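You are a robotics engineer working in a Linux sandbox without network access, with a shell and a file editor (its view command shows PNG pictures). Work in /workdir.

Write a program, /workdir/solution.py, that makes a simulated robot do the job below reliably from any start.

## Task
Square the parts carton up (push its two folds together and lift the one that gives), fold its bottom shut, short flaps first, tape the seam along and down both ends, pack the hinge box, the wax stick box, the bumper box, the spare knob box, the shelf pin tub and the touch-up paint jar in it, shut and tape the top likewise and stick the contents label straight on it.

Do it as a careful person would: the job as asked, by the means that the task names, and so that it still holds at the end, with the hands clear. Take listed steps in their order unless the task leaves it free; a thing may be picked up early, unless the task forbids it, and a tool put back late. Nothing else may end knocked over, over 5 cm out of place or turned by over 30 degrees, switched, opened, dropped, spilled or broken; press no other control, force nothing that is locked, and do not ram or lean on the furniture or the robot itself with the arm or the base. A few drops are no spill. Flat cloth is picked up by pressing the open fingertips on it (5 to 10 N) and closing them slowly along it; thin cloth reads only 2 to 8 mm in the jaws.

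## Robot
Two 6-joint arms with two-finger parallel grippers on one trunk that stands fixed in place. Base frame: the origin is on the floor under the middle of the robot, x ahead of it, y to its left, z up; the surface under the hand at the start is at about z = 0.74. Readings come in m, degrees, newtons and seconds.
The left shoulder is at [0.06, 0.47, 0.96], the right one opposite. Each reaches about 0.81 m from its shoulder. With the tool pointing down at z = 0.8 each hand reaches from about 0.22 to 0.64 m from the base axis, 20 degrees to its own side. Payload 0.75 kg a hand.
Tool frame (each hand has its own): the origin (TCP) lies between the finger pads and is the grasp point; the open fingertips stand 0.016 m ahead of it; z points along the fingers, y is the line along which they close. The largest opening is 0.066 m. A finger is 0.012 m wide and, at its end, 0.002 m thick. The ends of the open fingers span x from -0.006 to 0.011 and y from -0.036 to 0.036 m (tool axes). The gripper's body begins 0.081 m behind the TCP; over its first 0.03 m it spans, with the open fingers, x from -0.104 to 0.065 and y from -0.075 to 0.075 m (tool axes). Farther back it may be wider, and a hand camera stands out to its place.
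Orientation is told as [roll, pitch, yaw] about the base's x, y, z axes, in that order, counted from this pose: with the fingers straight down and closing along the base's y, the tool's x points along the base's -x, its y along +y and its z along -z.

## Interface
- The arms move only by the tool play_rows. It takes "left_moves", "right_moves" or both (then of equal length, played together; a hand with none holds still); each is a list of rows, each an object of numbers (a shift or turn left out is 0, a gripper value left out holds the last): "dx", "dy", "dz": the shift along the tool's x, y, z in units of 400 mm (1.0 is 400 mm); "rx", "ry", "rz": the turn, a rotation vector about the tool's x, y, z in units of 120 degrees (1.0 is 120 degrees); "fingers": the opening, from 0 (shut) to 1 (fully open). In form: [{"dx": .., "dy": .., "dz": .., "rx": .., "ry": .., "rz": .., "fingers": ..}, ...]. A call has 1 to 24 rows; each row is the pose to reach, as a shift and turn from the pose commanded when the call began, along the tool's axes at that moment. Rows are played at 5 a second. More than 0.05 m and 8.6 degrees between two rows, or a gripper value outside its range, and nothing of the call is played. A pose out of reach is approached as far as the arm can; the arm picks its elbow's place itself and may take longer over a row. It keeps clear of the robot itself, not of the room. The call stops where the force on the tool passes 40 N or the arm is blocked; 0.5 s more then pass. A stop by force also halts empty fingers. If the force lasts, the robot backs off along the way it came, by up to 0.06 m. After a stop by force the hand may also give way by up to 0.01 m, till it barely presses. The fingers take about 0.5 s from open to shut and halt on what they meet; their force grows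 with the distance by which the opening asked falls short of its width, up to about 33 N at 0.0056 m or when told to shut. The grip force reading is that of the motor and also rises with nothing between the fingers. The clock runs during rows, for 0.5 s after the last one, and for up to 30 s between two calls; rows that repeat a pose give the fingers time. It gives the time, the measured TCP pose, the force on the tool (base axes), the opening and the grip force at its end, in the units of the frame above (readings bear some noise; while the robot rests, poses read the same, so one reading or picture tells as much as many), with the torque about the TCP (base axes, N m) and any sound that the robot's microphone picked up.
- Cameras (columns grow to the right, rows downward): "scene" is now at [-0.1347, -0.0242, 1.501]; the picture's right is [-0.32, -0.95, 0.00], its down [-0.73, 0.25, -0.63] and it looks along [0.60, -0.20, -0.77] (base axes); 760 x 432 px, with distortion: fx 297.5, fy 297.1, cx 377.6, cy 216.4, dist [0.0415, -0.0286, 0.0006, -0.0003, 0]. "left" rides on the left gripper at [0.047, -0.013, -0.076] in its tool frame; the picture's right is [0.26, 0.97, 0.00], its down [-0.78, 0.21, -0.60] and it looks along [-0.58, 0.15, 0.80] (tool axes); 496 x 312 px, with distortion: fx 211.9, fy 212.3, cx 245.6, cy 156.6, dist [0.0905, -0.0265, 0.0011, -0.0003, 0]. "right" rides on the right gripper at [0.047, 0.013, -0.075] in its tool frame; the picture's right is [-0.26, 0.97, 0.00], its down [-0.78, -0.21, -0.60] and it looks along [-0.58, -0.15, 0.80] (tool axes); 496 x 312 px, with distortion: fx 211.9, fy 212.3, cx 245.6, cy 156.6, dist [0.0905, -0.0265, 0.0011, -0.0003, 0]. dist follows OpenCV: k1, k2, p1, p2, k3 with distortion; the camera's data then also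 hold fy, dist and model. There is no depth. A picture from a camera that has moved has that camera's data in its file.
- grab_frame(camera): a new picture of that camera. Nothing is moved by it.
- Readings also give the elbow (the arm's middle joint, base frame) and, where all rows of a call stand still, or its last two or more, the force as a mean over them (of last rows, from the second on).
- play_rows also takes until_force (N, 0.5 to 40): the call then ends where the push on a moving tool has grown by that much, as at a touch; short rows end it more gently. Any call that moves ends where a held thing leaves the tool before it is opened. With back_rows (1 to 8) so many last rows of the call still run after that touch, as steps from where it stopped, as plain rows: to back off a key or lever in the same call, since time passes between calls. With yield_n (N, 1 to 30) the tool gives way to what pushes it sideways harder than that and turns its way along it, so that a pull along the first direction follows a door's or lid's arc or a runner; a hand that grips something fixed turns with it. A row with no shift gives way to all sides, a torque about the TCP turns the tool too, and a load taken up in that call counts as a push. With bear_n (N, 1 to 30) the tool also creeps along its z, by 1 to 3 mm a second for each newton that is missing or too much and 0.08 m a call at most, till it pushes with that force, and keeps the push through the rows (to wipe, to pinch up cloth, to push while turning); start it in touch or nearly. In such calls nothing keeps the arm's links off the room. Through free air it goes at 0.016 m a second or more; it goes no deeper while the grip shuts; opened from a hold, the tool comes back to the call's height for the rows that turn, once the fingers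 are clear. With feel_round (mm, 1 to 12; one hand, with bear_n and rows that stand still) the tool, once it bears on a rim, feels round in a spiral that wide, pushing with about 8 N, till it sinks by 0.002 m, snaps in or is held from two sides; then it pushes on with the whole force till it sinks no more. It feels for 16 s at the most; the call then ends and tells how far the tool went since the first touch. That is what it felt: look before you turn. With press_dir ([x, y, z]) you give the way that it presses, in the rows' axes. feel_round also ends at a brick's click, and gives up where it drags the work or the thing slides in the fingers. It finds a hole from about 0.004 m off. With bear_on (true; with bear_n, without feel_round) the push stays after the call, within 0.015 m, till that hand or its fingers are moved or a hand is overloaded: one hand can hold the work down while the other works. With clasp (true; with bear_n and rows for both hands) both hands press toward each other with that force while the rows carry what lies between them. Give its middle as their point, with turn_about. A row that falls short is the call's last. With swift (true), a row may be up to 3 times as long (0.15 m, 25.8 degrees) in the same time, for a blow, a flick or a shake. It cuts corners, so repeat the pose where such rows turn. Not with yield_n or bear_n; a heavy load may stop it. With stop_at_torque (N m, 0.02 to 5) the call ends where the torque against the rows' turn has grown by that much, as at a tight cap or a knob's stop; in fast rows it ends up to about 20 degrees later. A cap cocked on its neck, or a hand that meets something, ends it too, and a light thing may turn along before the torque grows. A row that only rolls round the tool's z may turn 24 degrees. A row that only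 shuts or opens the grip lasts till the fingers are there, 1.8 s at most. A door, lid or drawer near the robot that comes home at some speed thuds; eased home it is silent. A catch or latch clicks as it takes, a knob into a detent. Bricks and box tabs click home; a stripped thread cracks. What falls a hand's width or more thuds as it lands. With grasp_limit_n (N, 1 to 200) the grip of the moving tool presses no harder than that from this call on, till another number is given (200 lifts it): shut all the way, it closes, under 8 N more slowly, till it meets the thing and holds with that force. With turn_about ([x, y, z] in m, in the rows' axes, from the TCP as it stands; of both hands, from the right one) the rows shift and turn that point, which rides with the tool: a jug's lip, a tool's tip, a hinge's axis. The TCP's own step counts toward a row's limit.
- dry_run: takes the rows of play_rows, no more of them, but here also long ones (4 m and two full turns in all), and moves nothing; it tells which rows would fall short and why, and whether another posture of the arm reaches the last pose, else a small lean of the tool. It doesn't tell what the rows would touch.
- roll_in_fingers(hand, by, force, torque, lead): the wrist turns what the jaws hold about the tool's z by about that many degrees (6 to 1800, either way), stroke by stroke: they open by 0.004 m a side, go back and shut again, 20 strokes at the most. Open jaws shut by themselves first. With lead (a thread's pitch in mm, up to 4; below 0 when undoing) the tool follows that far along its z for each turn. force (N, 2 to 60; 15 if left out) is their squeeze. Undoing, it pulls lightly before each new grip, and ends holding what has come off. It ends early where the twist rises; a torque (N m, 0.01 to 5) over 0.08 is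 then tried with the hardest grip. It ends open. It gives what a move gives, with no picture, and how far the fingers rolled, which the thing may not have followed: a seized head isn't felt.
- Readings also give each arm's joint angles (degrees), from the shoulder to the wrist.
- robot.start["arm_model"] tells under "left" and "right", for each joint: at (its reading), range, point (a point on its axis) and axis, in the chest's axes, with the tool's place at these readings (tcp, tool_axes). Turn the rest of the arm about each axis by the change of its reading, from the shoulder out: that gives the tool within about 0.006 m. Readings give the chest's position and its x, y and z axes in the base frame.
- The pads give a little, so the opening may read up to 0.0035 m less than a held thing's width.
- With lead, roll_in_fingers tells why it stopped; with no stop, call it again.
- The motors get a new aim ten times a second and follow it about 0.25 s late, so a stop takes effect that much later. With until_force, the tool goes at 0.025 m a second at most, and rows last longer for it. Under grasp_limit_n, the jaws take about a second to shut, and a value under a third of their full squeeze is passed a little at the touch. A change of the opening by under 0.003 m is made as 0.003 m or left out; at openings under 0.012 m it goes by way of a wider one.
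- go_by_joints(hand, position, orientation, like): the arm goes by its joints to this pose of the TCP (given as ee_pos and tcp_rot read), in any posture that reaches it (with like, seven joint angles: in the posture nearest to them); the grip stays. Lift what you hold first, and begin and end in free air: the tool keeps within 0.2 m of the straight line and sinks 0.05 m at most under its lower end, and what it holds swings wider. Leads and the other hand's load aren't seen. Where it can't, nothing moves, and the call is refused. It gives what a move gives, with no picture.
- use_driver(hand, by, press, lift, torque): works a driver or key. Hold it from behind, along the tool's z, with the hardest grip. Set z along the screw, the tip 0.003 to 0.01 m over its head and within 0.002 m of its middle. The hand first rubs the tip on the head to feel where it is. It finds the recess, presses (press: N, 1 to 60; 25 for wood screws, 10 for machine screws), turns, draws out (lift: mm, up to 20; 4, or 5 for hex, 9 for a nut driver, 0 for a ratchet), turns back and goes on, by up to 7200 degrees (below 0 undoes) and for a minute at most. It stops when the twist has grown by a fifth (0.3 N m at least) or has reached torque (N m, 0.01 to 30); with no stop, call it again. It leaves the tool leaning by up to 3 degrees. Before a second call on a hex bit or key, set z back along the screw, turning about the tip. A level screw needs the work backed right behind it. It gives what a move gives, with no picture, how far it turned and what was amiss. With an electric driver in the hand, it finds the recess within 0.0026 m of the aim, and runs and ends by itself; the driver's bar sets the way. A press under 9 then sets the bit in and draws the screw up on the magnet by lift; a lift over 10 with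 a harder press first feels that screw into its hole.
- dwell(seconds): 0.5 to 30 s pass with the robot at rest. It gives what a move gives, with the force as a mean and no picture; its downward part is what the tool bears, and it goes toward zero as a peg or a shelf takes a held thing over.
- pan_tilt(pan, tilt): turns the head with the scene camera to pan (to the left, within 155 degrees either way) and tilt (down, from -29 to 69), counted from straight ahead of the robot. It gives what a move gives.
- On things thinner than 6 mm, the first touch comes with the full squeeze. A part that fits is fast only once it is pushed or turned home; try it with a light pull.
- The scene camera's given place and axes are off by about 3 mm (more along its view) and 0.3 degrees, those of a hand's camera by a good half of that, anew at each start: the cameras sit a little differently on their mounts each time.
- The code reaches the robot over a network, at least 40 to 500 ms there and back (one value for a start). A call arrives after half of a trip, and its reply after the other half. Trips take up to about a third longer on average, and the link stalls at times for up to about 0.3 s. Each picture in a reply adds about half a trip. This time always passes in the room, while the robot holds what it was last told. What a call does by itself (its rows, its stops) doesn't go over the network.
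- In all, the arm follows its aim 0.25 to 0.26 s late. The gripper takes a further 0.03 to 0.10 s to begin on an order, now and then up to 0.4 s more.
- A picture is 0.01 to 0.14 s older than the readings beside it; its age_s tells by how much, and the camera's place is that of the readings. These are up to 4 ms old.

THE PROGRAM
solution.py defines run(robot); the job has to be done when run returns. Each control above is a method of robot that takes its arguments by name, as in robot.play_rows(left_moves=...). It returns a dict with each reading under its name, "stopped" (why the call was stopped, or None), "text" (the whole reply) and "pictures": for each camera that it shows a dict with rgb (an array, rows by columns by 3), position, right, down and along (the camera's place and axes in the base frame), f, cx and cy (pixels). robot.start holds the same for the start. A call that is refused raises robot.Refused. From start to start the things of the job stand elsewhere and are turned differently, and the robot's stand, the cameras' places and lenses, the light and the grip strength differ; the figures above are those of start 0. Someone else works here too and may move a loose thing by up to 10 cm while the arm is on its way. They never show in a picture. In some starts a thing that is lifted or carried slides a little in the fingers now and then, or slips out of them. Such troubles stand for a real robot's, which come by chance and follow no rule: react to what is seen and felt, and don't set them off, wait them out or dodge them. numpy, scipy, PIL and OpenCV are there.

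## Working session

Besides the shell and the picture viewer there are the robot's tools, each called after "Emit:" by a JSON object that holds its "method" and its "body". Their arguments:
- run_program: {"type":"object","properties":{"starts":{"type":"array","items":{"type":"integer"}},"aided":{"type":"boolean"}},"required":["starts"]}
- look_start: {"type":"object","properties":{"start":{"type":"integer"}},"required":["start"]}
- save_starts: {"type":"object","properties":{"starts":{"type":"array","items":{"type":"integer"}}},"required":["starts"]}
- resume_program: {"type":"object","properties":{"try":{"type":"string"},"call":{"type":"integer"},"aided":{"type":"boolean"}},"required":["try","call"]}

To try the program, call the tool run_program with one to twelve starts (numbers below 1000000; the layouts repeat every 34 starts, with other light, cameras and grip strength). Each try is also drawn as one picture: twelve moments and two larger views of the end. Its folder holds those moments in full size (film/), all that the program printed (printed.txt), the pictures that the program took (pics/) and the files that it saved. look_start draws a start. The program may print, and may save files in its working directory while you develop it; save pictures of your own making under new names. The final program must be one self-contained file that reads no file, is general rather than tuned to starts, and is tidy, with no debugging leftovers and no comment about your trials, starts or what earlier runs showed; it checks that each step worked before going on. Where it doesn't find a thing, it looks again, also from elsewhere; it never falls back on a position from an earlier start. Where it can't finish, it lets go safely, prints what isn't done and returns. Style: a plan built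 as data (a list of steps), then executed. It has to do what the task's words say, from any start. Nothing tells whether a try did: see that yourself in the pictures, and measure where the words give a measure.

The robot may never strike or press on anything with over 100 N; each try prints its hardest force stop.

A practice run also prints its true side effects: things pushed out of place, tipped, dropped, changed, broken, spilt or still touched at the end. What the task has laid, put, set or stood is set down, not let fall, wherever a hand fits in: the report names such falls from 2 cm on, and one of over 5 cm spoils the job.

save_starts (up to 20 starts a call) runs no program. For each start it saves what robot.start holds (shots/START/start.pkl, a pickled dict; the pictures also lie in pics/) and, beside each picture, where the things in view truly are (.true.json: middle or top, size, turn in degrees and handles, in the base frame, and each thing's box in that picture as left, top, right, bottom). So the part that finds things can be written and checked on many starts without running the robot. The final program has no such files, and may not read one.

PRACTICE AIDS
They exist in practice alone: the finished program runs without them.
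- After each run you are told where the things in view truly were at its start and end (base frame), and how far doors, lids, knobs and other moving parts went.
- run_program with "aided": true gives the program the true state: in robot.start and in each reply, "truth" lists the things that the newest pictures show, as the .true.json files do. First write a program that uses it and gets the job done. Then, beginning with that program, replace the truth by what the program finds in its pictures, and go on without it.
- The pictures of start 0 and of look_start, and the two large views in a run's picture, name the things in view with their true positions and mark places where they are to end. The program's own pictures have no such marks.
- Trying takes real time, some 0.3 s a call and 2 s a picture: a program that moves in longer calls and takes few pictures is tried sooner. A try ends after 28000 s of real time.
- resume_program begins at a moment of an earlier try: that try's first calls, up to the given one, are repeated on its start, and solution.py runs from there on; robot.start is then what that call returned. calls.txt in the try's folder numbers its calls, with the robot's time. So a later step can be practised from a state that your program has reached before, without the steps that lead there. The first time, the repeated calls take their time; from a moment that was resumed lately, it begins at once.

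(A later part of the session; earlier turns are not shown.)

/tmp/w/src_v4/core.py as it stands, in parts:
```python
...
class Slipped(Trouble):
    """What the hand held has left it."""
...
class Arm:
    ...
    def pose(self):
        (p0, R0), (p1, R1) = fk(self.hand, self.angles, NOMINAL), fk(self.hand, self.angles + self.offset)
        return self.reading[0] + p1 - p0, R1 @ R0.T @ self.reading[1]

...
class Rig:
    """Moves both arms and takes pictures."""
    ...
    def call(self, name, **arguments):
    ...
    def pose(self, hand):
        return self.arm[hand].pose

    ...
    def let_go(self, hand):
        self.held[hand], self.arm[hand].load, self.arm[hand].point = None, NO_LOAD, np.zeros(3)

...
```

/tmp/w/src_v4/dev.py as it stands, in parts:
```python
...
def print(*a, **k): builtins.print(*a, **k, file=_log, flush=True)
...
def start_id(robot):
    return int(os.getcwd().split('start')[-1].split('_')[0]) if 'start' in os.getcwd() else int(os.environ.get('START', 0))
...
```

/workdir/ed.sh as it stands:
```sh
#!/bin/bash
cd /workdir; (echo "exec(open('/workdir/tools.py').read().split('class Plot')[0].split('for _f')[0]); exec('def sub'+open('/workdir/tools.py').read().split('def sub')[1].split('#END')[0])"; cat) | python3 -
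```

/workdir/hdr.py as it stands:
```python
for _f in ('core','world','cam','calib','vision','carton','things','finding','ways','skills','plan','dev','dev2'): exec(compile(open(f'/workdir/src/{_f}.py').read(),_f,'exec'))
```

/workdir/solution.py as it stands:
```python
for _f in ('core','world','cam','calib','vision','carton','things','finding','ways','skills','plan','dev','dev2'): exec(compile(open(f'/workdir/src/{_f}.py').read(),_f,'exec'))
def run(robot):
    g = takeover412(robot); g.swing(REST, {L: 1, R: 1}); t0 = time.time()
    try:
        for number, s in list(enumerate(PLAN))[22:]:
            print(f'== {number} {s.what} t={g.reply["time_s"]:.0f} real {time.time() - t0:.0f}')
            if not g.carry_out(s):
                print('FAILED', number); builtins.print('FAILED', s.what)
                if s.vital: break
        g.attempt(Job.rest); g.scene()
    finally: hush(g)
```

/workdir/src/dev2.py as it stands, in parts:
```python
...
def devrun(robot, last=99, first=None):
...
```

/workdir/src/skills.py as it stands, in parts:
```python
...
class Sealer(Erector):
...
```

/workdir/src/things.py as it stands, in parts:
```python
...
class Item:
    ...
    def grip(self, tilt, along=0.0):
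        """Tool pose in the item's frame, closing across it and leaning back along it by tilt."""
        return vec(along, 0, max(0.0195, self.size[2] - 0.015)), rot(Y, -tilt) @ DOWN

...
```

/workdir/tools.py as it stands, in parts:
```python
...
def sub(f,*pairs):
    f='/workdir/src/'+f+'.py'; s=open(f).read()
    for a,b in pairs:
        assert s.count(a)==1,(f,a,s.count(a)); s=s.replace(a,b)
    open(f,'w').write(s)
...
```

View /workdir/runs/119_start412/film.png

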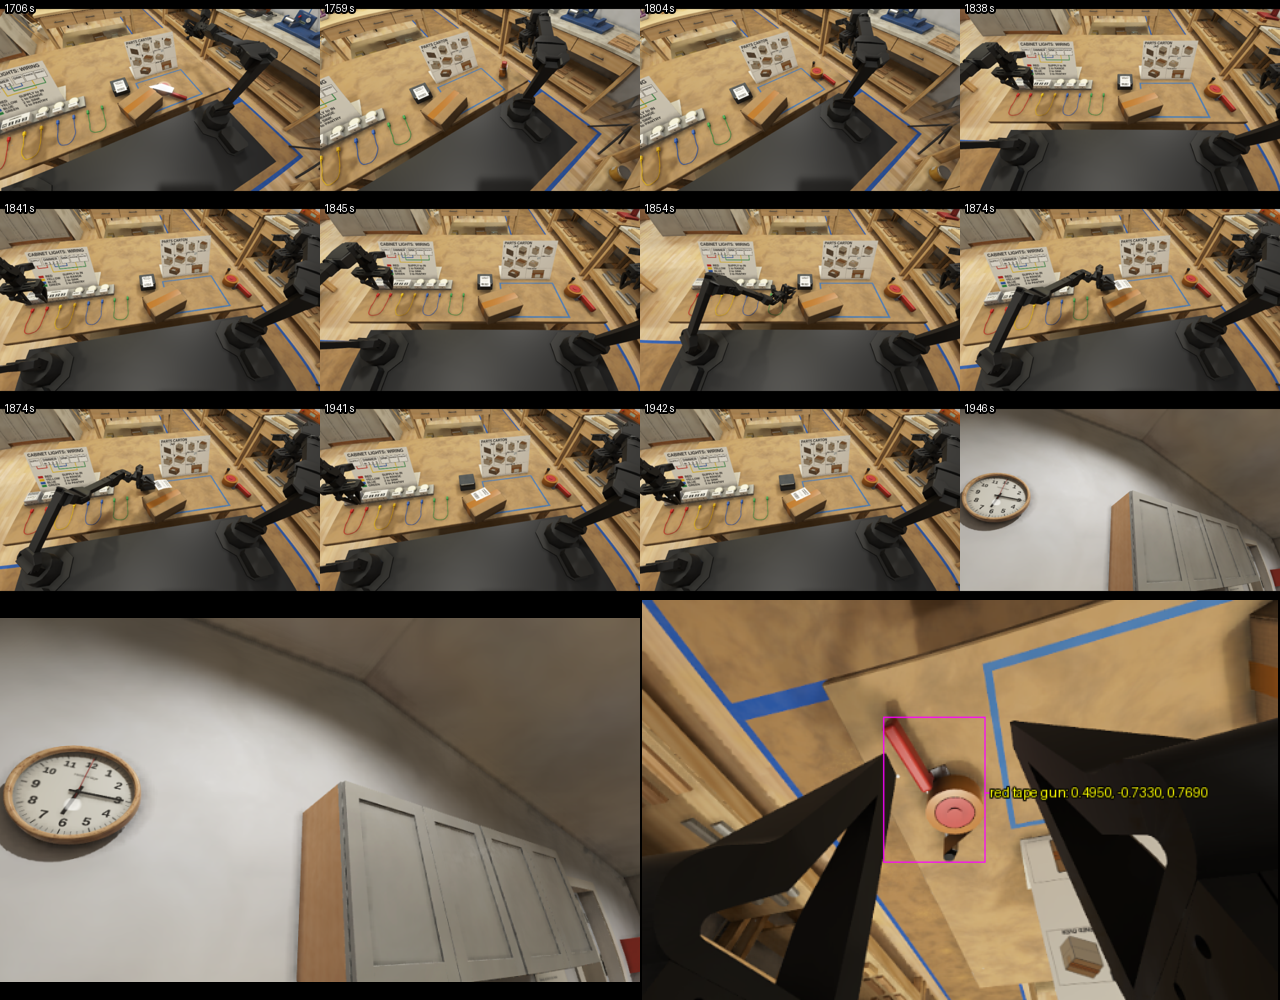

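```bash
cd /workdir; ./ed.sh <<'E'
sub('skills',('len(views) > 1 and share > 0.65','len(views) > 1 and share > 0.6'))
E
cat hdr.py - > solution.py <<'E'
STATE = dict(armed=False, done=False)
def run(robot):
    i = (start_id(None) - 311) % 12
    outbound = i % 2 == 0
    share = ((0.0, 0.2, 0.4, 0.55, 0.7, 0.85) if outbound else (0.0, 0.1, 0.25, 0.4, 0.6, 0.85))[i // 2]
    follow, take, back = Rig.follow, Sealer.take_gun, Sealer.return_gun
    def cut_short(self, paths, fingers=None, start=None, pushes=None):
        if not STATE['armed'] or R not in paths: return follow(self, paths, fingers, start, pushes)
        STATE.update(armed=False, done=True); n = max(1, int(share * len(paths[R])))
        follow(self, {h: p[:n] for h, p in paths.items()}, fingers, start, pushes and {h: p[:n] for h, p in pushes.items()})
        print('LET GO', outbound, share, self.pose(R)[0]); self.let_go(R); self.grip(R, 0.9); self.call('dwell', seconds=1.5)
        raise Slipped('practice: the gun was let go')
    def take_gun(self):
        take(self); STATE['armed'] = outbound and not STATE['done']
    def return_gun(self):
        STATE['armed'] = not outbound and not STATE['done']; back(self)
    Rig.follow, Sealer.take_gun, Sealer.return_gun = cut_short, take_gun, return_gun
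    devrun(robot, last=13)
E
python3 lint.py; T=40 timeout 500 python3 mock.py 170 997.1 2>&1 | tail -5; grep "start 311\|start 170" cache/index.txt | head -14
```

```text
no attribute sum return errors(x), {camera: sum(g.sum() > 12 for g, shot in zip(good, shots) if s
lint done
mock ok
100_start170 start 170 time 128.9 n 58 0 calibrate the arms and cameras
100_start170 start 170 time 161.0 n 73 1 find the things
100_start170 start 170 time 203.1 n 92 2 set the items aside
100_start170 start 170 time 237.2 n 108 3 set the items aside
100_start170 start 170 time 276.0 n 125 4 set the items aside
100_start170 start 170 time 321.0 n 146 5 set the items aside
100_start170 start 170 time 364.8 n 166 6 set the items aside
100_start170 start 170 time 417.3 n 192 7 set the items aside
100_start170 start 170 time 521.3 n 227 8 square the carton up
100_start170 start 170 time 590.4 n 252 9 stand the carton bottom up
100_start170 start 170 time 686.5 n 291 10 fold the bottom shut, short flaps first
100_start170 start 170 time 921.2 n 389 11 tape the bottom
100_start170 start 170 time 936.4 n 395 12 put the tape gun back
100_start170 start 170 time 997.1 n 420 13 turn the carton over
```

```bash
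cd /workdir; T=40 timeout 500 python3 mock.py 170 686.5 2>&1 | tail -25 | cut -c1-160
```

```text
  gun grip [0.056 0.    0.003] [ 0. -2.  0.] 1
353 no truth
354 no truth
355 no truth
356 no truth
359 no truth
360 no truth
361 no truth
362 no truth
363 no truth
364 no truth
365 no truth
  tilt 8
LET GO False 0.1 [0.3067 0.0076 1.2042]
Trouble: practice: the gun was let go
  fallen [(0, 0, 9, 1)] [ 0.4052 -0.7128  0.769 ]
  tape [1, 1, 1, 1, 1, 1, 1]
  tape [1, 1, 1, 1, 1, 1, 1]
== 12 put the tape gun back t=-1 real 3
  fallen [(0, 0, 9, 1)] [ 0.4052 -0.7128  0.769 ]
   !! call 304 gap 148 margin 3
   !! call 307 gap 148 margin 3
   !! call 308 gap 148 margin 3
   !! call 310 gap 144 margin 4
mock ok
```

Emit:
{"method": "run_program", "body": {"starts": [311,312,313,314,315,316,317,318,319,320,321,322], "aided": true}}

```text
start 311: the program ran to its end; ended at 928 s after 512 calls; force stops 0; side effects: none; picture: runs/120_start311/film.png
truly, at the start (base frame, m): parts carton middle [0.435, -0.283, 0.742], turned -98.0 degrees; hinge box middle [0.349, 0.115, 0.76], turned 85.0 degrees; parts carton inside top [0.391, -0.276, 0.828], turned -98.0 degrees; wax stick box middle [0.358, -0.03, 0.751], turned 105.0 degrees; bumper box middle [0.633, 0.078, 0.75], turned 10.0 degrees; spare knob box middle [0.427, -0.01, 0.76], turned 77.0 degrees; shelf pin tub middle [0.508, 0.094, 0.757], turned 37.0 degrees; touch-up paint jar middle [0.442, 0.076, 0.761], turned 1.0 degrees; contents label middle [0.52, -0.04, 0.815], turned -107.0 degrees; parts carton back wall middle [0.411, -0.451, 0.752], turned to 178.0 degrees (shut 90.0, open 0.0); parts carton back top flap middle [0.504, -0.464, 0.752], turned to 0.0 degrees (shut 90.0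, open 0.0); parts carton front top flap middle [0.528, -0.296, 0.742], turned to 0.0 degrees (shut 90.0, open 0.0); parts carton left wall middle [0.44, -0.248, 0.749], turned to 2.0 degrees (shut 90.0, open 0.0); parts carton back bottom flap middle [0.318, -0.438, 0.752], turned to 0.0 degrees (shut 90.0, open 0.0); parts carton left top flap middle [0.529, -0.261, 0.749], turned to 0.0 degrees (shut 90.0, open 0.0); label feeder middle [0.545, -0.047, 0.777], turned -107.0 degrees
truly, at the end (base frame, m): bumper box middle [0.398, 0.594, 0.75], turned 0.0 degrees; green light lead middle [0.396, 0.22, 0.743]
truly, parts that move: parts carton back wall turns from 90 (shut) to 0 (open) degrees: 178 at the start, 45 to 178 on the way, 90.2 at the end; parts carton back top flap turns from 90 (shut) to 0 (open) degrees: 0 at the start, -0.6 to 1.5 on the way, -0 at the end; parts carton front top flap turns from 90 (shut) to 0 (open) degrees: 0 at the start, -0.2 to 1.4 on the way, 1.4 at the end; parts carton left wall turns from 90 (shut) to 0 (open) degrees: 2 at the start, 2 to 135 on the way, 89.8 at the end; parts carton back bottom flap turns from 90 (shut) to 0 (open) degrees: 0 at the start, 0 to 84 on the way, 47.4 at the end; parts carton left top flap turns from 90 (shut) to 0 (open) degrees: 0 at the start, 0 to 0 on the way, 0 at the end; parts carton right bottom flap turns from 90 (shut) to 0 (open) degrees: -0 at the start, -0 to 139.6 on the way, 87.2 at the end; parts carton left bottom flap turns from 90 (shut) to 0 (open) degrees: 0 at the start, 0 to 139 on the way, 87.2 at the end
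FAILED tape the bottom

start 312: the program ran to its end; ended at 1069 s after 524 calls; force stops 1, the hardest at 40 N; side effects: spares tape gun on the floor; picture: runs/120_start312/film.png
truly, at the start (base frame, m): hinge box middle [0.341, 0.087, 0.76], turned -66.0 degrees; parts carton inside top [0.488, -0.267, 0.828], turned -110.0 degrees; wax stick box middle [0.333, -0.062, 0.751], turned -92.0 degrees; bumper box middle [0.603, 0.121, 0.75], turned -176.0 degrees; spare knob box middle [0.496, -0.095, 0.76], turned 170.0 degrees; shelf pin tub middle [0.423, 0.069, 0.757], turned 5.0 degrees; touch-up paint jar middle [0.402, -0.037, 0.761], turned 156.0 degrees; contents label middle [0.505, 0.017, 0.815], turned -95.0 degrees; parts carton back bottom flap middle [0.383, -0.409, 0.752], turned to 0.0 degrees (shut 90.0, open 0.0); parts carton front bottom flap middle [0.442, -0.25, 0.742], turned to 0.0 degrees (shut 90.0, open 0.0); label feeder middle [0.531, 0.014, 0.777], turned -95.0 degrees; parts carton left bottom flap middle [0.458, -0.219, 0.749], turned to 0.0 degrees (shut 90.0, open 0.0); green light lead middle [0.396, 0.22, 0.743]; parts carton back wall middle [0.471, -0.442, 0.752], turned to 178.0 degrees (shut 90.0, open 0.0); green plug middle [0.506, 0.172, 0.747], turned -90.0 degrees; parts carton left wall middle [0.542, -0.25, 0.749], turned to 2.0 degrees (shut 90.0, open 0.0)
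truly, at the end (base frame, m): parts carton middle [0.295, -0.171, 0.876], turned -63.0 degrees; parts carton inside top [0.373, -0.132, 0.921], turned -63.0 degrees; contents label middle [0.505, 0.017, 0.815], turned -95.0 degrees
truly, parts that move: parts carton back bottom flap turns from 90 (shut) to 0 (open) degrees: 0 at the start, 0 to 90.3 on the way, 90.3 at the end; parts carton front bottom flap turns from 90 (shut) to 0 (open) degrees: 0 at the start, 0 to 90.4 on the way, 90.4 at the end; parts carton left bottom flap turns from 90 (shut) to 0 (open) degrees: 0 at the start, 0 to 139.3 on the way, 91.1 at the end; parts carton back wall turns from 90 (shut) to 0 (open) degrees: 178 at the start, 45 to 178 on the way, 90.5 at the end; parts carton left wall turns from 90 (shut) to 0 (open) degrees: 2 at the start, 2 to 135 on the way, 89.5 at the end; parts carton right bottom flap turns from 90 (shut) to 0 (open) degrees: -0 at the start, -0 to 139.7 on the way, 91.3 at the end; parts carton left top flap turns from 90 (shut) to 0 (open) degrees: 0 at the start, 0 to 0 on the way, -0 at the end; parts carton back top flap turns from 90 (shut) to 0 (open) degrees: 0 at the start, 0 to 0.7 on the way, 0.3 at the end
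FAILED put the tape gun back

start 313: the program ran to its end; ended at 922 s after 488 calls; force stops 1, the hardest at 40 N; side effects: none; picture: runs/120_start313/film.png
truly, at the start (base frame, m): hinge box middle [0.346, 0.117, 0.76], turned -99.0 degrees; parts carton inside top [0.476, -0.187, 0.828], turned -102.0 degrees; wax stick box middle [0.365, 0.006, 0.751], turned -98.0 degrees; bumper box middle [0.516, 0.2, 0.75], turned 85.0 degrees; spare knob box middle [0.429, 0.208, 0.76], turned 62.0 degrees; shelf pin tub middle [0.509, 0.083, 0.757], turned -179.0 degrees; touch-up paint jar middle [0.46, 0.001, 0.761], turned -169.0 degrees; contents label middle [0.601, 0.053, 0.815], turned -88.0 degrees; parts carton front bottom flap middle [0.427, -0.177, 0.742], turned to 0.0 degrees (shut 90.0, open 0.0); parts carton left bottom flap middle [0.438, -0.143, 0.749], turned to 0.0 degrees (shut 90.0, open 0.0); parts carton back bottom flap middle [0.392, -0.343, 0.752], turned to 0.0 degrees (shut 90.0, open 0.0); parts carton left wall middle [0.526, -0.162, 0.749], turned to 2.0 degrees (shut 90.0, open 0.0); parts carton back wall middle [0.484, -0.362, 0.752], turned to 178.0 degrees (shut 90.0, open 0.0); green light lead middle [0.396, 0.32, 0.743]; green plug middle [0.506, 0.272, 0.747], turned -90.0 degrees; label feeder middle [0.627, 0.054, 0.777], turned -88.0 degrees
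truly, at the end (base frame, m): parts carton middle [0.308, -0.163, 0.876], turned -63.0 degrees; parts carton inside top [0.386, -0.124, 0.921], turned -63.0 degrees; contents label middle [0.601, 0.053, 0.815], turned -88.0 degrees; red tape gun middle [0.515, -0.576, 0.769], turned 0.0 degrees
truly, parts that move: parts carton front bottom flap turns from 90 (shut) to 0 (open) degrees: 0 at the start, 0 to 90.3 on the way, 90.1 at the end; parts carton left bottom flap turns from 90 (shut) to 0 (open) degrees: 0 at the start, 0 to 139 on the way, 90 at the end; parts carton back bottom flap turns from 90 (shut) to 0 (open) degrees: 0 at the start, 0 to 90.3 on the way, 90.3 at the end; parts carton left wall turns from 90 (shut) to 0 (open) degrees: 2 at the start, 2 to 135 on the way, 89.7 at the end; parts carton back wall turns from 90 (shut) to 0 (open) degrees: 178 at the start, 45 to 178 on the way, 90.3 at the end; parts carton left top flap turns from 90 (shut) to 0 (open) degrees: 0 at the start, 0 to 0 on the way, 0 at the end; parts carton front top flap turns from 90 (shut) to 0 (open) degrees: 0 at the start, 0 to 0.5 on the way, 0.5 at the end; parts carton right bottom flap turns from 90 (shut) to 0 (open) degrees: -0 at the start, -0 to 139.6 on the way, 90 at the end

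start 314: the program ran to its end; ended at 1012 s after 513 calls; force stops 1, the hardest at 40 N; side effects: spares tape gun on the floor; picture: runs/120_start314/film.png
truly, at the start (base frame, m): parts carton middle [0.47, -0.272, 0.742], turned -86.0 degrees; hinge box middle [0.336, 0.099, 0.76], turned -103.0 degrees; parts carton inside top [0.426, -0.275, 0.828], turned -86.0 degrees; wax stick box middle [0.423, 0.046, 0.751], turned -98.0 degrees; bumper box middle [0.395, -0.06, 0.75], turned 162.0 degrees; spare knob box middle [0.575, 0.13, 0.76], turned 103.0 degrees; shelf pin tub middle [0.615, -0.108, 0.757], turned -103.0 degrees; touch-up paint jar middle [0.511, -0.063, 0.761], turned -72.0 degrees; contents label middle [0.594, 0.014, 0.815], turned -86.0 degrees; parts carton left bottom flap middle [0.378, -0.244, 0.749], turned to 0.0 degrees (shut 90.0, open 0.0); parts carton front bottom flap middle [0.377, -0.279, 0.742], turned to 0.0 degrees (shut 90.0, open 0.0); parts carton left wall middle [0.468, -0.237, 0.749], turned to 2.0 degrees (shut 90.0, open 0.0); parts carton back bottom flap middle [0.388, -0.448, 0.752], turned to 0.0 degrees (shut 90.0, open 0.0); parts carton back wall middle [0.482, -0.442, 0.752], turned to 178.0 degrees (shut 90.0, open 0.0); parts carton left top flap middle [0.558, -0.231, 0.749], turned to 0.0 degrees (shut 90.0, open 0.0); parts carton front top flap middle [0.564, -0.266, 0.742], turned to 0.0 degrees (shut 90.0, open 0.0)
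truly, at the end (base frame, m): parts carton middle [0.301, -0.161, 0.876], turned -65.0 degrees; parts carton inside top [0.38, -0.124, 0.921], turned -65.0 degrees; contents label middle [0.594, 0.014, 0.815], turned -86.0 degrees
truly, parts that move: parts carton left bottom flap turns from 90 (shut) to 0 (open) degrees: 0 at the start, 0 to 138.7 on the way, 91.9 at the end; parts carton front bottom flap turns from 90 (shut) to 0 (open) degrees: 0 at the start, 0 to 90.4 on the way, 90.4 at the end; parts carton left wall turns from 90 (shut) to 0 (open) degrees: 2 at the start, 2 to 135 on the way, 89.6 at the end; parts carton back bottom flap turns from 90 (shut) to 0 (open) degrees: 0 at the start, 0 to 90.3 on the way, 90.3 at the end; parts carton back wall turns from 90 (shut) to 0 (open) degrees: 178 at the start, 45 to 178 on the way, 90.4 at the end; parts carton left top flap turns from 90 (shut) to 0 (open) degrees: 0 at the start, 0 to 0.1 on the way, 0.1 at the end; parts carton front top flap turns from 90 (shut) to 0 (open) degrees: 0 at the start, 0 to 1.2 on the way, 0.8 at the end; parts carton right bottom flap turns from 90 (shut) to 0 (open) degrees: -0 at the start, -0 to 139.5 on the way, 91.9 at the end
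FAILED put the tape gun back

start 315: the program ran to its end; ended at 902 s after 492 calls; force stops 0; side effects: none; picture: runs/120_start315/film.png
truly, at the start (base frame, m): parts carton middle [0.467, -0.19, 0.742], turned -64.0 degrees; hinge box middle [0.395, 0.151, 0.76], turned 113.0 degrees; parts carton inside top [0.427, -0.209, 0.828], turned -64.0 degrees; wax stick box middle [0.366, 0.036, 0.751], turned -116.0 degrees; bumper box middle [0.518, 0.173, 0.75], turned 123.0 degrees; spare knob box middle [0.445, -0.003, 0.76], turned -128.0 degrees; shelf pin tub middle [0.599, 0.261, 0.757], turned 0.0 degrees; touch-up paint jar middle [0.521, 0.08, 0.761], turned 71.0 degrees; contents label middle [0.641, 0.088, 0.815], turned -102.0 degrees; parts carton left bottom flap middle [0.371, -0.198, 0.749], turned to 0.0 degrees (shut 90.0, open 0.0); parts carton front bottom flap middle [0.383, -0.231, 0.742], turned to 0.0 degrees (shut 90.0, open 0.0); parts carton left wall middle [0.452, -0.158, 0.749], turned to 2.0 degrees (shut 90.0, open 0.0); green light lead middle [0.396, 0.32, 0.743]; green plug middle [0.506, 0.272, 0.747], turned -90.0 degrees; parts carton left top flap middle [0.533, -0.119, 0.749], turned to 0.0 degrees (shut 90.0, open 0.0); parts carton front top flap middle [0.552, -0.149, 0.742], turned to 0.0 degrees (shut 90.0, open 0.0)
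truly, at the end (base frame, m): parts carton middle [0.298, -0.165, 0.876], turned -62.0 degrees; parts carton inside top [0.375, -0.123, 0.921], turned -62.0 degrees; contents label middle [0.641, 0.088, 0.815], turned -102.0 degrees; red tape gun middle [0.476, -0.586, 0.769], turned 0.0 degrees
truly, parts that move: parts carton left bottom flap turns from 90 (shut) to 0 (open) degrees: 0 at the start, 0 to 139 on the way, 90 at the end; parts carton front bottom flap turns from 90 (shut) to 0 (open) degrees: 0 at the start, 0 to 90.3 on the way, 90.2 at the end; parts carton left wall turns from 90 (shut) to 0 (open) degrees: 2 at the start, 2 to 135 on the way, 88.9 at the end; parts carton left top flap turns from 90 (shut) to 0 (open) degrees: 0 at the start, 0 to 0 on the way, 0 at the end; parts carton front top flap turns from 90 (shut) to 0 (open) degrees: 0 at the start, 0 to 1.5 on the way, 0.7 at the end; parts carton back bottom flap turns from 90 (shut) to 0 (open) degrees: 0 at the start, 0 to 90.3 on the way, 90.3 at the end; parts carton back wall turns from 90 (shut) to 0 (open) degrees: 178 at the start, 45 to 178 on the way, 91.1 at the end; parts carton right bottom flap turns from 90 (shut) to 0 (open) degrees: -0 at the start, -0 to 139.7 on the way, 90 at the end

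start 316: the program ran to its end; ended at 1076 s after 542 calls; force stops 2, the hardest at 45 N; side effects: spares tape gun on the floor; picture: runs/120_start316/film.png
truly, at the start (base frame, m): hinge box middle [0.344, 0.085, 0.76], turned 4.0 degrees; parts carton inside top [0.425, -0.266, 0.828], turned -88.0 degrees; wax stick box middle [0.372, -0.034, 0.751], turned -158.0 degrees; bumper box middle [0.448, 0.083, 0.75], turned -178.0 degrees; spare knob box middle [0.451, -0.103, 0.76], turned 12.0 degrees; shelf pin tub middle [0.531, 0.049, 0.757], turned -150.0 degrees; touch-up paint jar middle [0.479, -0.028, 0.761], turned 178.0 degrees; contents label middle [0.628, 0.045, 0.815], turned -108.0 degrees; parts carton left bottom flap middle [0.379, -0.232, 0.749], turned to 0.0 degrees (shut 90.0, open 0.0); parts carton front bottom flap middle [0.376, -0.267, 0.742], turned to 0.0 degrees (shut 90.0, open 0.0); parts carton back bottom flap middle [0.381, -0.437, 0.752], turned to 0.0 degrees (shut 90.0, open 0.0); parts carton left wall middle [0.469, -0.229, 0.749], turned to 2.0 degrees (shut 90.0, open 0.0); parts carton back wall middle [0.475, -0.434, 0.752], turned to 178.0 degrees (shut 90.0, open 0.0); green light lead middle [0.396, 0.22, 0.743]; parts carton left top flap middle [0.559, -0.227, 0.749], turned to 0.0 degrees (shut 90.0, open 0.0); green plug middle [0.506, 0.172, 0.747], turned -90.0 degrees
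truly, at the end (base frame, m): parts carton middle [0.299, -0.147, 0.876], turned -64.0 degrees; parts carton inside top [0.377, -0.109, 0.921], turned -64.0 degrees; contents label middle [0.628, 0.045, 0.815], turned -108.0 degrees
truly, parts that move: parts carton left bottom flap turns from 90 (shut) to 0 (open) degrees: 0 at the start, 0 to 139.4 on the way, 90 at the end; parts carton front bottom flap turns from 90 (shut) to 0 (open) degrees: 0 at the start, 0 to 90.3 on the way, 90.3 at the end; parts carton back bottom flap turns from 90 (shut) to 0 (open) degrees: 0 at the start, 0 to 90.3 on the way, 90.3 at the end; parts carton left wall turns from 90 (shut) to 0 (open) degrees: 2 at the start, 2 to 135 on the way, 89.7 at the end; parts carton back wall turns from 90 (shut) to 0 (open) degrees: 178 at the start, 45 to 178 on the way, 90.3 at the end; parts carton left top flap turns from 90 (shut) to 0 (open) degrees: 0 at the start, -0.1 to 0 on the way, -0.1 at the end; parts carton front top flap turns from 90 (shut) to 0 (open) degrees: 0 at the start, -0.7 to 0.9 on the way, -0.7 at the end; parts carton back top flap turns from 90 (shut) to 0 (open) degrees: 0 at the start, -0.3 to 1.4 on the way, 1.4 at the end
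FAILED put the tape gun back

start 317: the program ran to its end; ended at 960 s after 501 calls; force stops 0; side effects: spares tape gun on the floor; picture: runs/120_start317/film.png
truly, at the start (base frame, m): parts carton middle [0.463, -0.179, 0.742], turned -68.0 degrees; hinge box middle [0.357, 0.073, 0.76], turned -64.0 degrees; parts carton inside top [0.421, -0.196, 0.828], turned -68.0 degrees; wax stick box middle [0.376, -0.01, 0.751], turned -3.0 degrees; bumper box middle [0.404, 0.21, 0.75], turned 38.0 degrees; spare knob box middle [0.515, 0.104, 0.76], turned -21.0 degrees; shelf pin tub middle [0.588, 0.246, 0.757], turned -167.0 degrees; touch-up paint jar middle [0.52, 0.017, 0.761], turned 59.0 degrees; contents label middle [0.644, 0.086, 0.815], turned -108.0 degrees; parts carton left bottom flap middle [0.366, -0.18, 0.749], turned to 0.0 degrees (shut 90.0, open 0.0); parts carton front bottom flap middle [0.376, -0.214, 0.742], turned to 0.0 degrees (shut 90.0, open 0.0); parts carton left wall middle [0.449, -0.147, 0.749], turned to 2.0 degrees (shut 90.0, open 0.0); parts carton left top flap middle [0.533, -0.113, 0.749], turned to 0.0 degrees (shut 90.0, open 0.0); green light lead middle [0.396, 0.32, 0.743]; parts carton front top flap middle [0.55, -0.144, 0.742], turned to 0.0 degrees (shut 90.0, open 0.0); green plug middle [0.506, 0.272, 0.747], turned -90.0 degrees
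truly, at the end (base frame, m): parts carton middle [0.298, -0.163, 0.876], turned -63.0 degrees; touch-up paint jar middle [0.54, 0.319, 0.761], turned 99.0 degrees; contents label middle [0.644, 0.086, 0.815], turned -108.0 degrees
truly, parts that move: parts carton left bottom flap turns from 90 (shut) to 0 (open) degrees: 0 at the start, 0 to 139.2 on the way, 87.4 at the end; parts carton front bottom flap turns from 90 (shut) to 0 (open) degrees: 0 at the start, 0 to 84.5 on the way, 47.6 at the end; parts carton left wall turns from 90 (shut) to 0 (open) degrees: 2 at the start, 2 to 135 on the way, 89.6 at the end; parts carton left top flap turns from 90 (shut) to 0 (open) degrees: 0 at the start, 0 to 0 on the way, 0 at the end; parts carton front top flap turns from 90 (shut) to 0 (open) degrees: 0 at the start, 0 to 1.6 on the way, 1.6 at the end; parts carton back bottom flap turns from 90 (shut) to 0 (open) degrees: 0 at the start, 0 to 86.4 on the way, 49 at the end; parts carton back wall turns from 90 (shut) to 0 (open) degrees: 178 at the start, 45 to 178 on the way, 90.4 at the end; parts carton back top flap turns from 90 (shut) to 0 (open) degrees: 0 at the start, -0.1 to 1.7 on the way, 0.2 at the end
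FAILED tape the bottom

start 318: the program ran to its end; ended at 1016 s after 491 calls; force stops 0; side effects: spares tape gun on the floor; picture: runs/120_start318/film.png
truly, at the start (base frame, m): hinge box middle [0.341, 0.11, 0.76], turned -37.0 degrees; parts carton inside top [0.419, -0.261, 0.828], turned -91.0 degrees; wax stick box middle [0.327, -0.031, 0.751], turned 31.0 degrees; bumper box middle [0.432, 0.086, 0.75], turned -91.0 degrees; spare knob box middle [0.41, -0.013, 0.76], turned 103.0 degrees; shelf pin tub middle [0.502, 0.039, 0.757], turned -79.0 degrees; touch-up paint jar middle [0.543, -0.033, 0.761], turned -77.0 degrees; contents label middle [0.593, 0.068, 0.815], turned -91.0 degrees; parts carton left wall middle [0.464, -0.227, 0.749], turned to 2.0 degrees (shut 90.0, open 0.0); parts carton front bottom flap middle [0.37, -0.26, 0.742], turned to 0.0 degrees (shut 90.0, open 0.0); parts carton left bottom flap middle [0.374, -0.225, 0.749], turned to 0.0 degrees (shut 90.0, open 0.0); parts carton back wall middle [0.461, -0.432, 0.752], turned to 178.0 degrees (shut 90.0, open 0.0); parts carton back bottom flap middle [0.367, -0.43, 0.752], turned to 0.0 degrees (shut 90.0, open 0.0); parts carton left top flap middle [0.554, -0.228, 0.749], turned to 0.0 degrees (shut 90.0, open 0.0); parts carton front top flap middle [0.557, -0.263, 0.742], turned to 0.0 degrees (shut 90.0, open 0.0); parts carton back top flap middle [0.554, -0.433, 0.752], turned to 0.0 degrees (shut 90.0, open 0.0)
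truly, at the end (base frame, m): parts carton middle [0.301, -0.159, 0.876], turned -64.0 degrees; parts carton inside top [0.379, -0.121, 0.921], turned -64.0 degrees; contents label middle [0.593, 0.068, 0.815], turned -91.0 degrees
truly, parts that move: parts carton left wall turns from 90 (shut) to 0 (open) degrees: 2 at the start, 2 to 135 on the way, 89.3 at the end; parts carton front bottom flap turns from 90 (shut) to 0 (open) degrees: 0 at the start, 0 to 90.3 on the way, 90.1 at the end; parts carton left bottom flap turns from 90 (shut) to 0 (open) degrees: 0 at the start, 0 to 138.9 on the way, 90.1 at the end; parts carton back wall turns from 90 (shut) to 0 (open) degrees: 178 at the start, 45 to 178 on the way, 90.7 at the end; parts carton back bottom flap turns from 90 (shut) to 0 (open) degrees: 0 at the start, 0 to 90.3 on the way, 90.3 at the end; parts carton left top flap turns from 90 (shut) to 0 (open) degrees: 0 at the start, 0 to 0 on the way, 0 at the end; parts carton front top flap turns from 90 (shut) to 0 (open) degrees: 0 at the start, 0 to 1.3 on the way, 0.2 at the end; parts carton back top flap turns from 90 (shut) to 0 (open) degrees: 0 at the start, -0.3 to 1.4 on the way, 1.4 at the end
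FAILED put the tape gun back

start 319: the program ran to its end; ended at 1197 s after 519 calls; force stops 1, the hardest at 40 N; side effects: none; picture: runs/120_start319/film.png
truly, at the start (base frame, m): parts carton middle [0.47, -0.26, 0.742], turned -90.0 degrees; hinge box middle [0.413, 0.051, 0.76], turned 120.0 degrees; parts carton inside top [0.425, -0.26, 0.828], turned -90.0 degrees; wax stick box middle [0.506, -0.045, 0.751], turned 69.0 degrees; bumper box middle [0.57, 0.107, 0.75], turned -22.0 degrees; spare knob box middle [0.314, -0.073, 0.76], turned -76.0 degrees; shelf pin tub middle [0.331, 0.132, 0.757], turned 42.0 degrees; touch-up paint jar middle [0.329, 0.069, 0.761], turned 92.0 degrees; contents label middle [0.59, 0.005, 0.815], turned -90.0 degrees; parts carton left bottom flap middle [0.38, -0.225, 0.749], turned to 0.0 degrees (shut 90.0, open 0.0); parts carton front bottom flap middle [0.376, -0.26, 0.742], turned to 0.0 degrees (shut 90.0, open 0.0); parts carton left wall middle [0.47, -0.225, 0.749], turned to 2.0 degrees (shut 90.0, open 0.0); green light lead middle [0.396, 0.22, 0.743]; parts carton back bottom flap middle [0.376, -0.43, 0.752], turned to 0.0 degrees (shut 90.0, open 0.0); green plug middle [0.506, 0.172, 0.747], turned -90.0 degrees; parts carton left top flap middle [0.56, -0.225, 0.749], turned to 0.0 degrees (shut 90.0, open 0.0)
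truly, at the end (base frame, m): parts carton middle [0.302, -0.158, 0.876], turned -65.0 degrees; parts carton inside top [0.381, -0.121, 0.921], turned -65.0 degrees; contents label middle [0.59, 0.005, 0.815], turned -90.0 degrees; red tape gun middle [0.486, -0.685, 0.769], turned 6.0 degrees
truly, parts that move: parts carton left bottom flap turns from 90 (shut) to 0 (open) degrees: 0 at the start, 0 to 139.1 on the way, 90 at the end; parts carton front bottom flap turns from 90 (shut) to 0 (open) degrees: 0 at the start, 0 to 90.3 on the way, 90.2 at the end; parts carton left wall turns from 90 (shut) to 0 (open) degrees: 2 at the start, 2 to 135 on the way, 89.8 at the end; parts carton back bottom flap turns from 90 (shut) to 0 (open) degrees: 0 at the start, 0 to 90.3 on the way, 90.3 at the end; parts carton left top flap turns from 90 (shut) to 0 (open) degrees: 0 at the start, 0 to 0 on the way, 0 at the end; parts carton front top flap turns from 90 (shut) to 0 (open) degrees: 0 at the start, -0.2 to 1 on the way, 0.7 at the end; parts carton back wall turns from 90 (shut) to 0 (open) degrees: 178 at the start, 45 to 178 on the way, 90.2 at the end; parts carton back top flap turns from 90 (shut) to 0 (open) degrees: 0 at the start, 0 to 0.3 on the way, 0.3 at the end

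start 320: the program ran to its end; ended at 1048 s after 497 calls; force stops 0; side effects: spares tape gun on the floor; picture: runs/120_start320/film.png
truly, at the start (base frame, m): parts carton middle [0.436, -0.301, 0.742], turned -95.0 degrees; hinge box middle [0.417, 0.049, 0.76], turned -104.0 degrees; parts carton inside top [0.391, -0.297, 0.828], turned -95.0 degrees; wax stick box middle [0.515, -0.062, 0.751], turned 160.0 degrees; bumper box middle [0.374, 0.136, 0.75], turned -6.0 degrees; spare knob box middle [0.42, -0.045, 0.76], turned -89.0 degrees; shelf pin tub middle [0.336, 0.02, 0.757], turned -44.0 degrees; touch-up paint jar middle [0.506, 0.038, 0.761], turned -109.0 degrees; contents label middle [0.588, 0.047, 0.815], turned -94.0 degrees; parts carton left wall middle [0.439, -0.266, 0.749], turned to 2.0 degrees (shut 90.0, open 0.0); parts carton left bottom flap middle [0.349, -0.258, 0.749], turned to 0.0 degrees (shut 90.0, open 0.0); green light lead middle [0.396, 0.22, 0.743]; parts carton front bottom flap middle [0.342, -0.293, 0.742], turned to 0.0 degrees (shut 90.0, open 0.0); parts carton left top flap middle [0.528, -0.273, 0.749], turned to 0.0 degrees (shut 90.0, open 0.0); green plug middle [0.506, 0.172, 0.747], turned -90.0 degrees; parts carton front top flap middle [0.529, -0.309, 0.742], turned to 0.0 degrees (shut 90.0, open 0.0)
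truly, at the end (base frame, m): parts carton middle [0.297, -0.16, 0.876], turned -66.0 degrees; parts carton inside top [0.376, -0.125, 0.921], turned -66.0 degrees; contents label middle [0.588, 0.047, 0.815], turned -94.0 degrees
truly, parts that move: parts carton left wall turns from 90 (shut) to 0 (open) degrees: 2 at the start, 2 to 135 on the way, 89.9 at the end; parts carton left bottom flap turns from 90 (shut) to 0 (open) degrees: 0 at the start, 0 to 138.9 on the way, 92.2 at the end; parts carton front bottom flap turns from 90 (shut) to 0 (open) degrees: 0 at the start, 0 to 90.3 on the way, 90.3 at the end; parts carton left top flap turns from 90 (shut) to 0 (open) degrees: 0 at the start, 0 to 0.7 on the way, 0.7 at the end; parts carton front top flap turns from 90 (shut) to 0 (open) degrees: 0 at the start, 0 to 1.2 on the way, 0.9 at the end; parts carton back bottom flap turns from 90 (shut) to 0 (open) degrees: 0 at the start, 0 to 90.4 on the way, 90.4 at the end; parts carton back wall turns from 90 (shut) to 0 (open) degrees: 178 at the start, 45 to 178 on the way, 90.1 at the end; parts carton back top flap turns from 90 (shut) to 0 (open) degrees: 0 at the start, 0 to 0.8 on the way, 0.8 at the end
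FAILED put the tape gun back

start 321: the program ran to its end; ended at 957 s after 497 calls; force stops 0; side effects: none; picture: runs/120_start321/film.png
truly, at the start (base frame, m): parts carton middle [0.47, -0.16, 0.742], turned -90.0 degrees; hinge box middle [0.379, 0.114, 0.76], turned 133.0 degrees; parts carton inside top [0.425, -0.16, 0.828], turned -90.0 degrees; wax stick box middle [0.493, -0.005, 0.751], turned 171.0 degrees; bumper box middle [0.37, 0.013, 0.75], turned 65.0 degrees; spare knob box middle [0.463, 0.06, 0.76], turned 94.0 degrees; shelf pin tub middle [0.425, 0.228, 0.757], turned -176.0 degrees; touch-up paint jar middle [0.581, 0.202, 0.761], turned 87.0 degrees; contents label middle [0.59, 0.105, 0.815], turned -90.0 degrees; parts carton front bottom flap middle [0.376, -0.16, 0.742], turned to 0.0 degrees (shut 90.0, open 0.0); parts carton left bottom flap middle [0.38, -0.125, 0.749], turned to 0.0 degrees (shut 90.0, open 0.0); parts carton left wall middle [0.47, -0.125, 0.749], turned to 2.0 degrees (shut 90.0, open 0.0); parts carton back bottom flap middle [0.376, -0.33, 0.752], turned to 0.0 degrees (shut 90.0, open 0.0); parts carton back wall middle [0.47, -0.33, 0.752], turned to 178.0 degrees (shut 90.0, open 0.0); parts carton left top flap middle [0.56, -0.125, 0.749], turned to 0.0 degrees (shut 90.0, open 0.0); parts carton front top flap middle [0.564, -0.16, 0.742], turned to 0.0 degrees (shut 90.0, open 0.0)
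truly, at the end (base frame, m): parts carton middle [0.298, -0.159, 0.876], turned -65.0 degrees; parts carton inside top [0.376, -0.122, 0.921], turned -65.0 degrees; contents label middle [0.59, 0.105, 0.815], turned -90.0 degrees; red tape gun middle [0.491, -0.588, 0.769], turned 10.0 degrees
truly, parts that move: parts carton front bottom flap turns from 90 (shut) to 0 (open) degrees: 0 at the start, 0 to 90.3 on the way, 90.2 at the end; parts carton left bottom flap turns from 90 (shut) to 0 (open) degrees: 0 at the start, 0 to 139.1 on the way, 90 at the end; parts carton left wall turns from 90 (shut) to 0 (open) degrees: 2 at the start, 2 to 135 on the way, 89.5 at the end; parts carton back bottom flap turns from 90 (shut) to 0 (open) degrees: 0 at the start, 0 to 90.3 on the way, 90.3 at the end; parts carton back wall turns from 90 (shut) to 0 (open) degrees: 178 at the start, 45 to 178 on the way, 90.5 at the end; parts carton left top flap turns from 90 (shut) to 0 (open) degrees: 0 at the start, 0 to 0 on the way, 0 at the end; parts carton front top flap turns from 90 (shut) to 0 (open) degrees: 0 at the start, 0 to 1.4 on the way, 1.3 at the end; parts carton back top flap turns from 90 (shut) to 0 (open) degrees: 0 at the start, 0 to 1.5 on the way, 1.5 at the end

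start 322: the program ran to its end; ended at 1068 s after 536 calls; force stops 0; side effects: none; picture: runs/120_start322/film.png
truly, at the start (base frame, m): parts carton middle [0.457, -0.281, 0.742], turned -77.0 degrees; hinge box middle [0.361, 0.038, 0.76], turned -163.0 degrees; parts carton inside top [0.413, -0.291, 0.828], turned -77.0 degrees; wax stick box middle [0.367, -0.052, 0.751], turned 31.0 degrees; bumper box middle [0.598, 0.129, 0.75], turned 101.0 degrees; spare knob box middle [0.467, -0.089, 0.76], turned 107.0 degrees; shelf pin tub middle [0.449, 0.09, 0.757], turned 166.0 degrees; touch-up paint jar middle [0.472, 0.001, 0.761], turned 154.0 degrees; contents label middle [0.563, 0.01, 0.815], turned -89.0 degrees; parts carton front bottom flap middle [0.365, -0.301, 0.742], turned to 0.0 degrees (shut 90.0, open 0.0); parts carton left bottom flap middle [0.361, -0.266, 0.749], turned to 0.0 degrees (shut 90.0, open 0.0); parts carton left wall middle [0.449, -0.247, 0.749], turned to 2.0 degrees (shut 90.0, open 0.0); green light lead middle [0.396, 0.22, 0.743]; parts carton back bottom flap middle [0.402, -0.467, 0.752], turned to 0.0 degrees (shut 90.0, open 0.0); parts carton back wall middle [0.494, -0.447, 0.752], turned to 178.0 degrees (shut 90.0, open 0.0); green plug middle [0.506, 0.172, 0.747], turned -90.0 degrees
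truly, at the end (base frame, m): parts carton middle [0.301, -0.161, 0.876], turned -64.0 degrees; contents label middle [0.563, 0.01, 0.815], turned -89.0 degrees
truly, parts that move: parts carton front bottom flap turns from 90 (shut) to 0 (open) degrees: 0 at the start, 0 to 90.3 on the way, 90.2 at the end; parts carton left bottom flap turns from 90 (shut) to 0 (open) degrees: 0 at the start, 0 to 139 on the way, 89.9 at the end; parts carton left wall turns from 90 (shut) to 0 (open) degrees: 2 at the start, 2 to 135 on the way, 89.7 at the end; parts carton back bottom flap turns from 90 (shut) to 0 (open) degrees: 0 at the start, 0 to 90.4 on the way, 90.2 at the end; parts carton back wall turns from 90 (shut) to 0 (open) degrees: 178 at the start, 45 to 178 on the way, 90.3 at the end; parts carton left top flap turns from 90 (shut) to 0 (open) degrees: 0 at the start, 0 to 0 on the way, 0 at the end; parts carton front top flap turns from 90 (shut) to 0 (open) degrees: 0 at the start, -0.5 to 0.9 on the way, -0.5 at the end; parts carton right bottom flap turns from 90 (shut) to 0 (open) degrees: -0 at the start, -0 to 139.6 on the way, 89.9 at the end
FAILED put the tape gun back
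```

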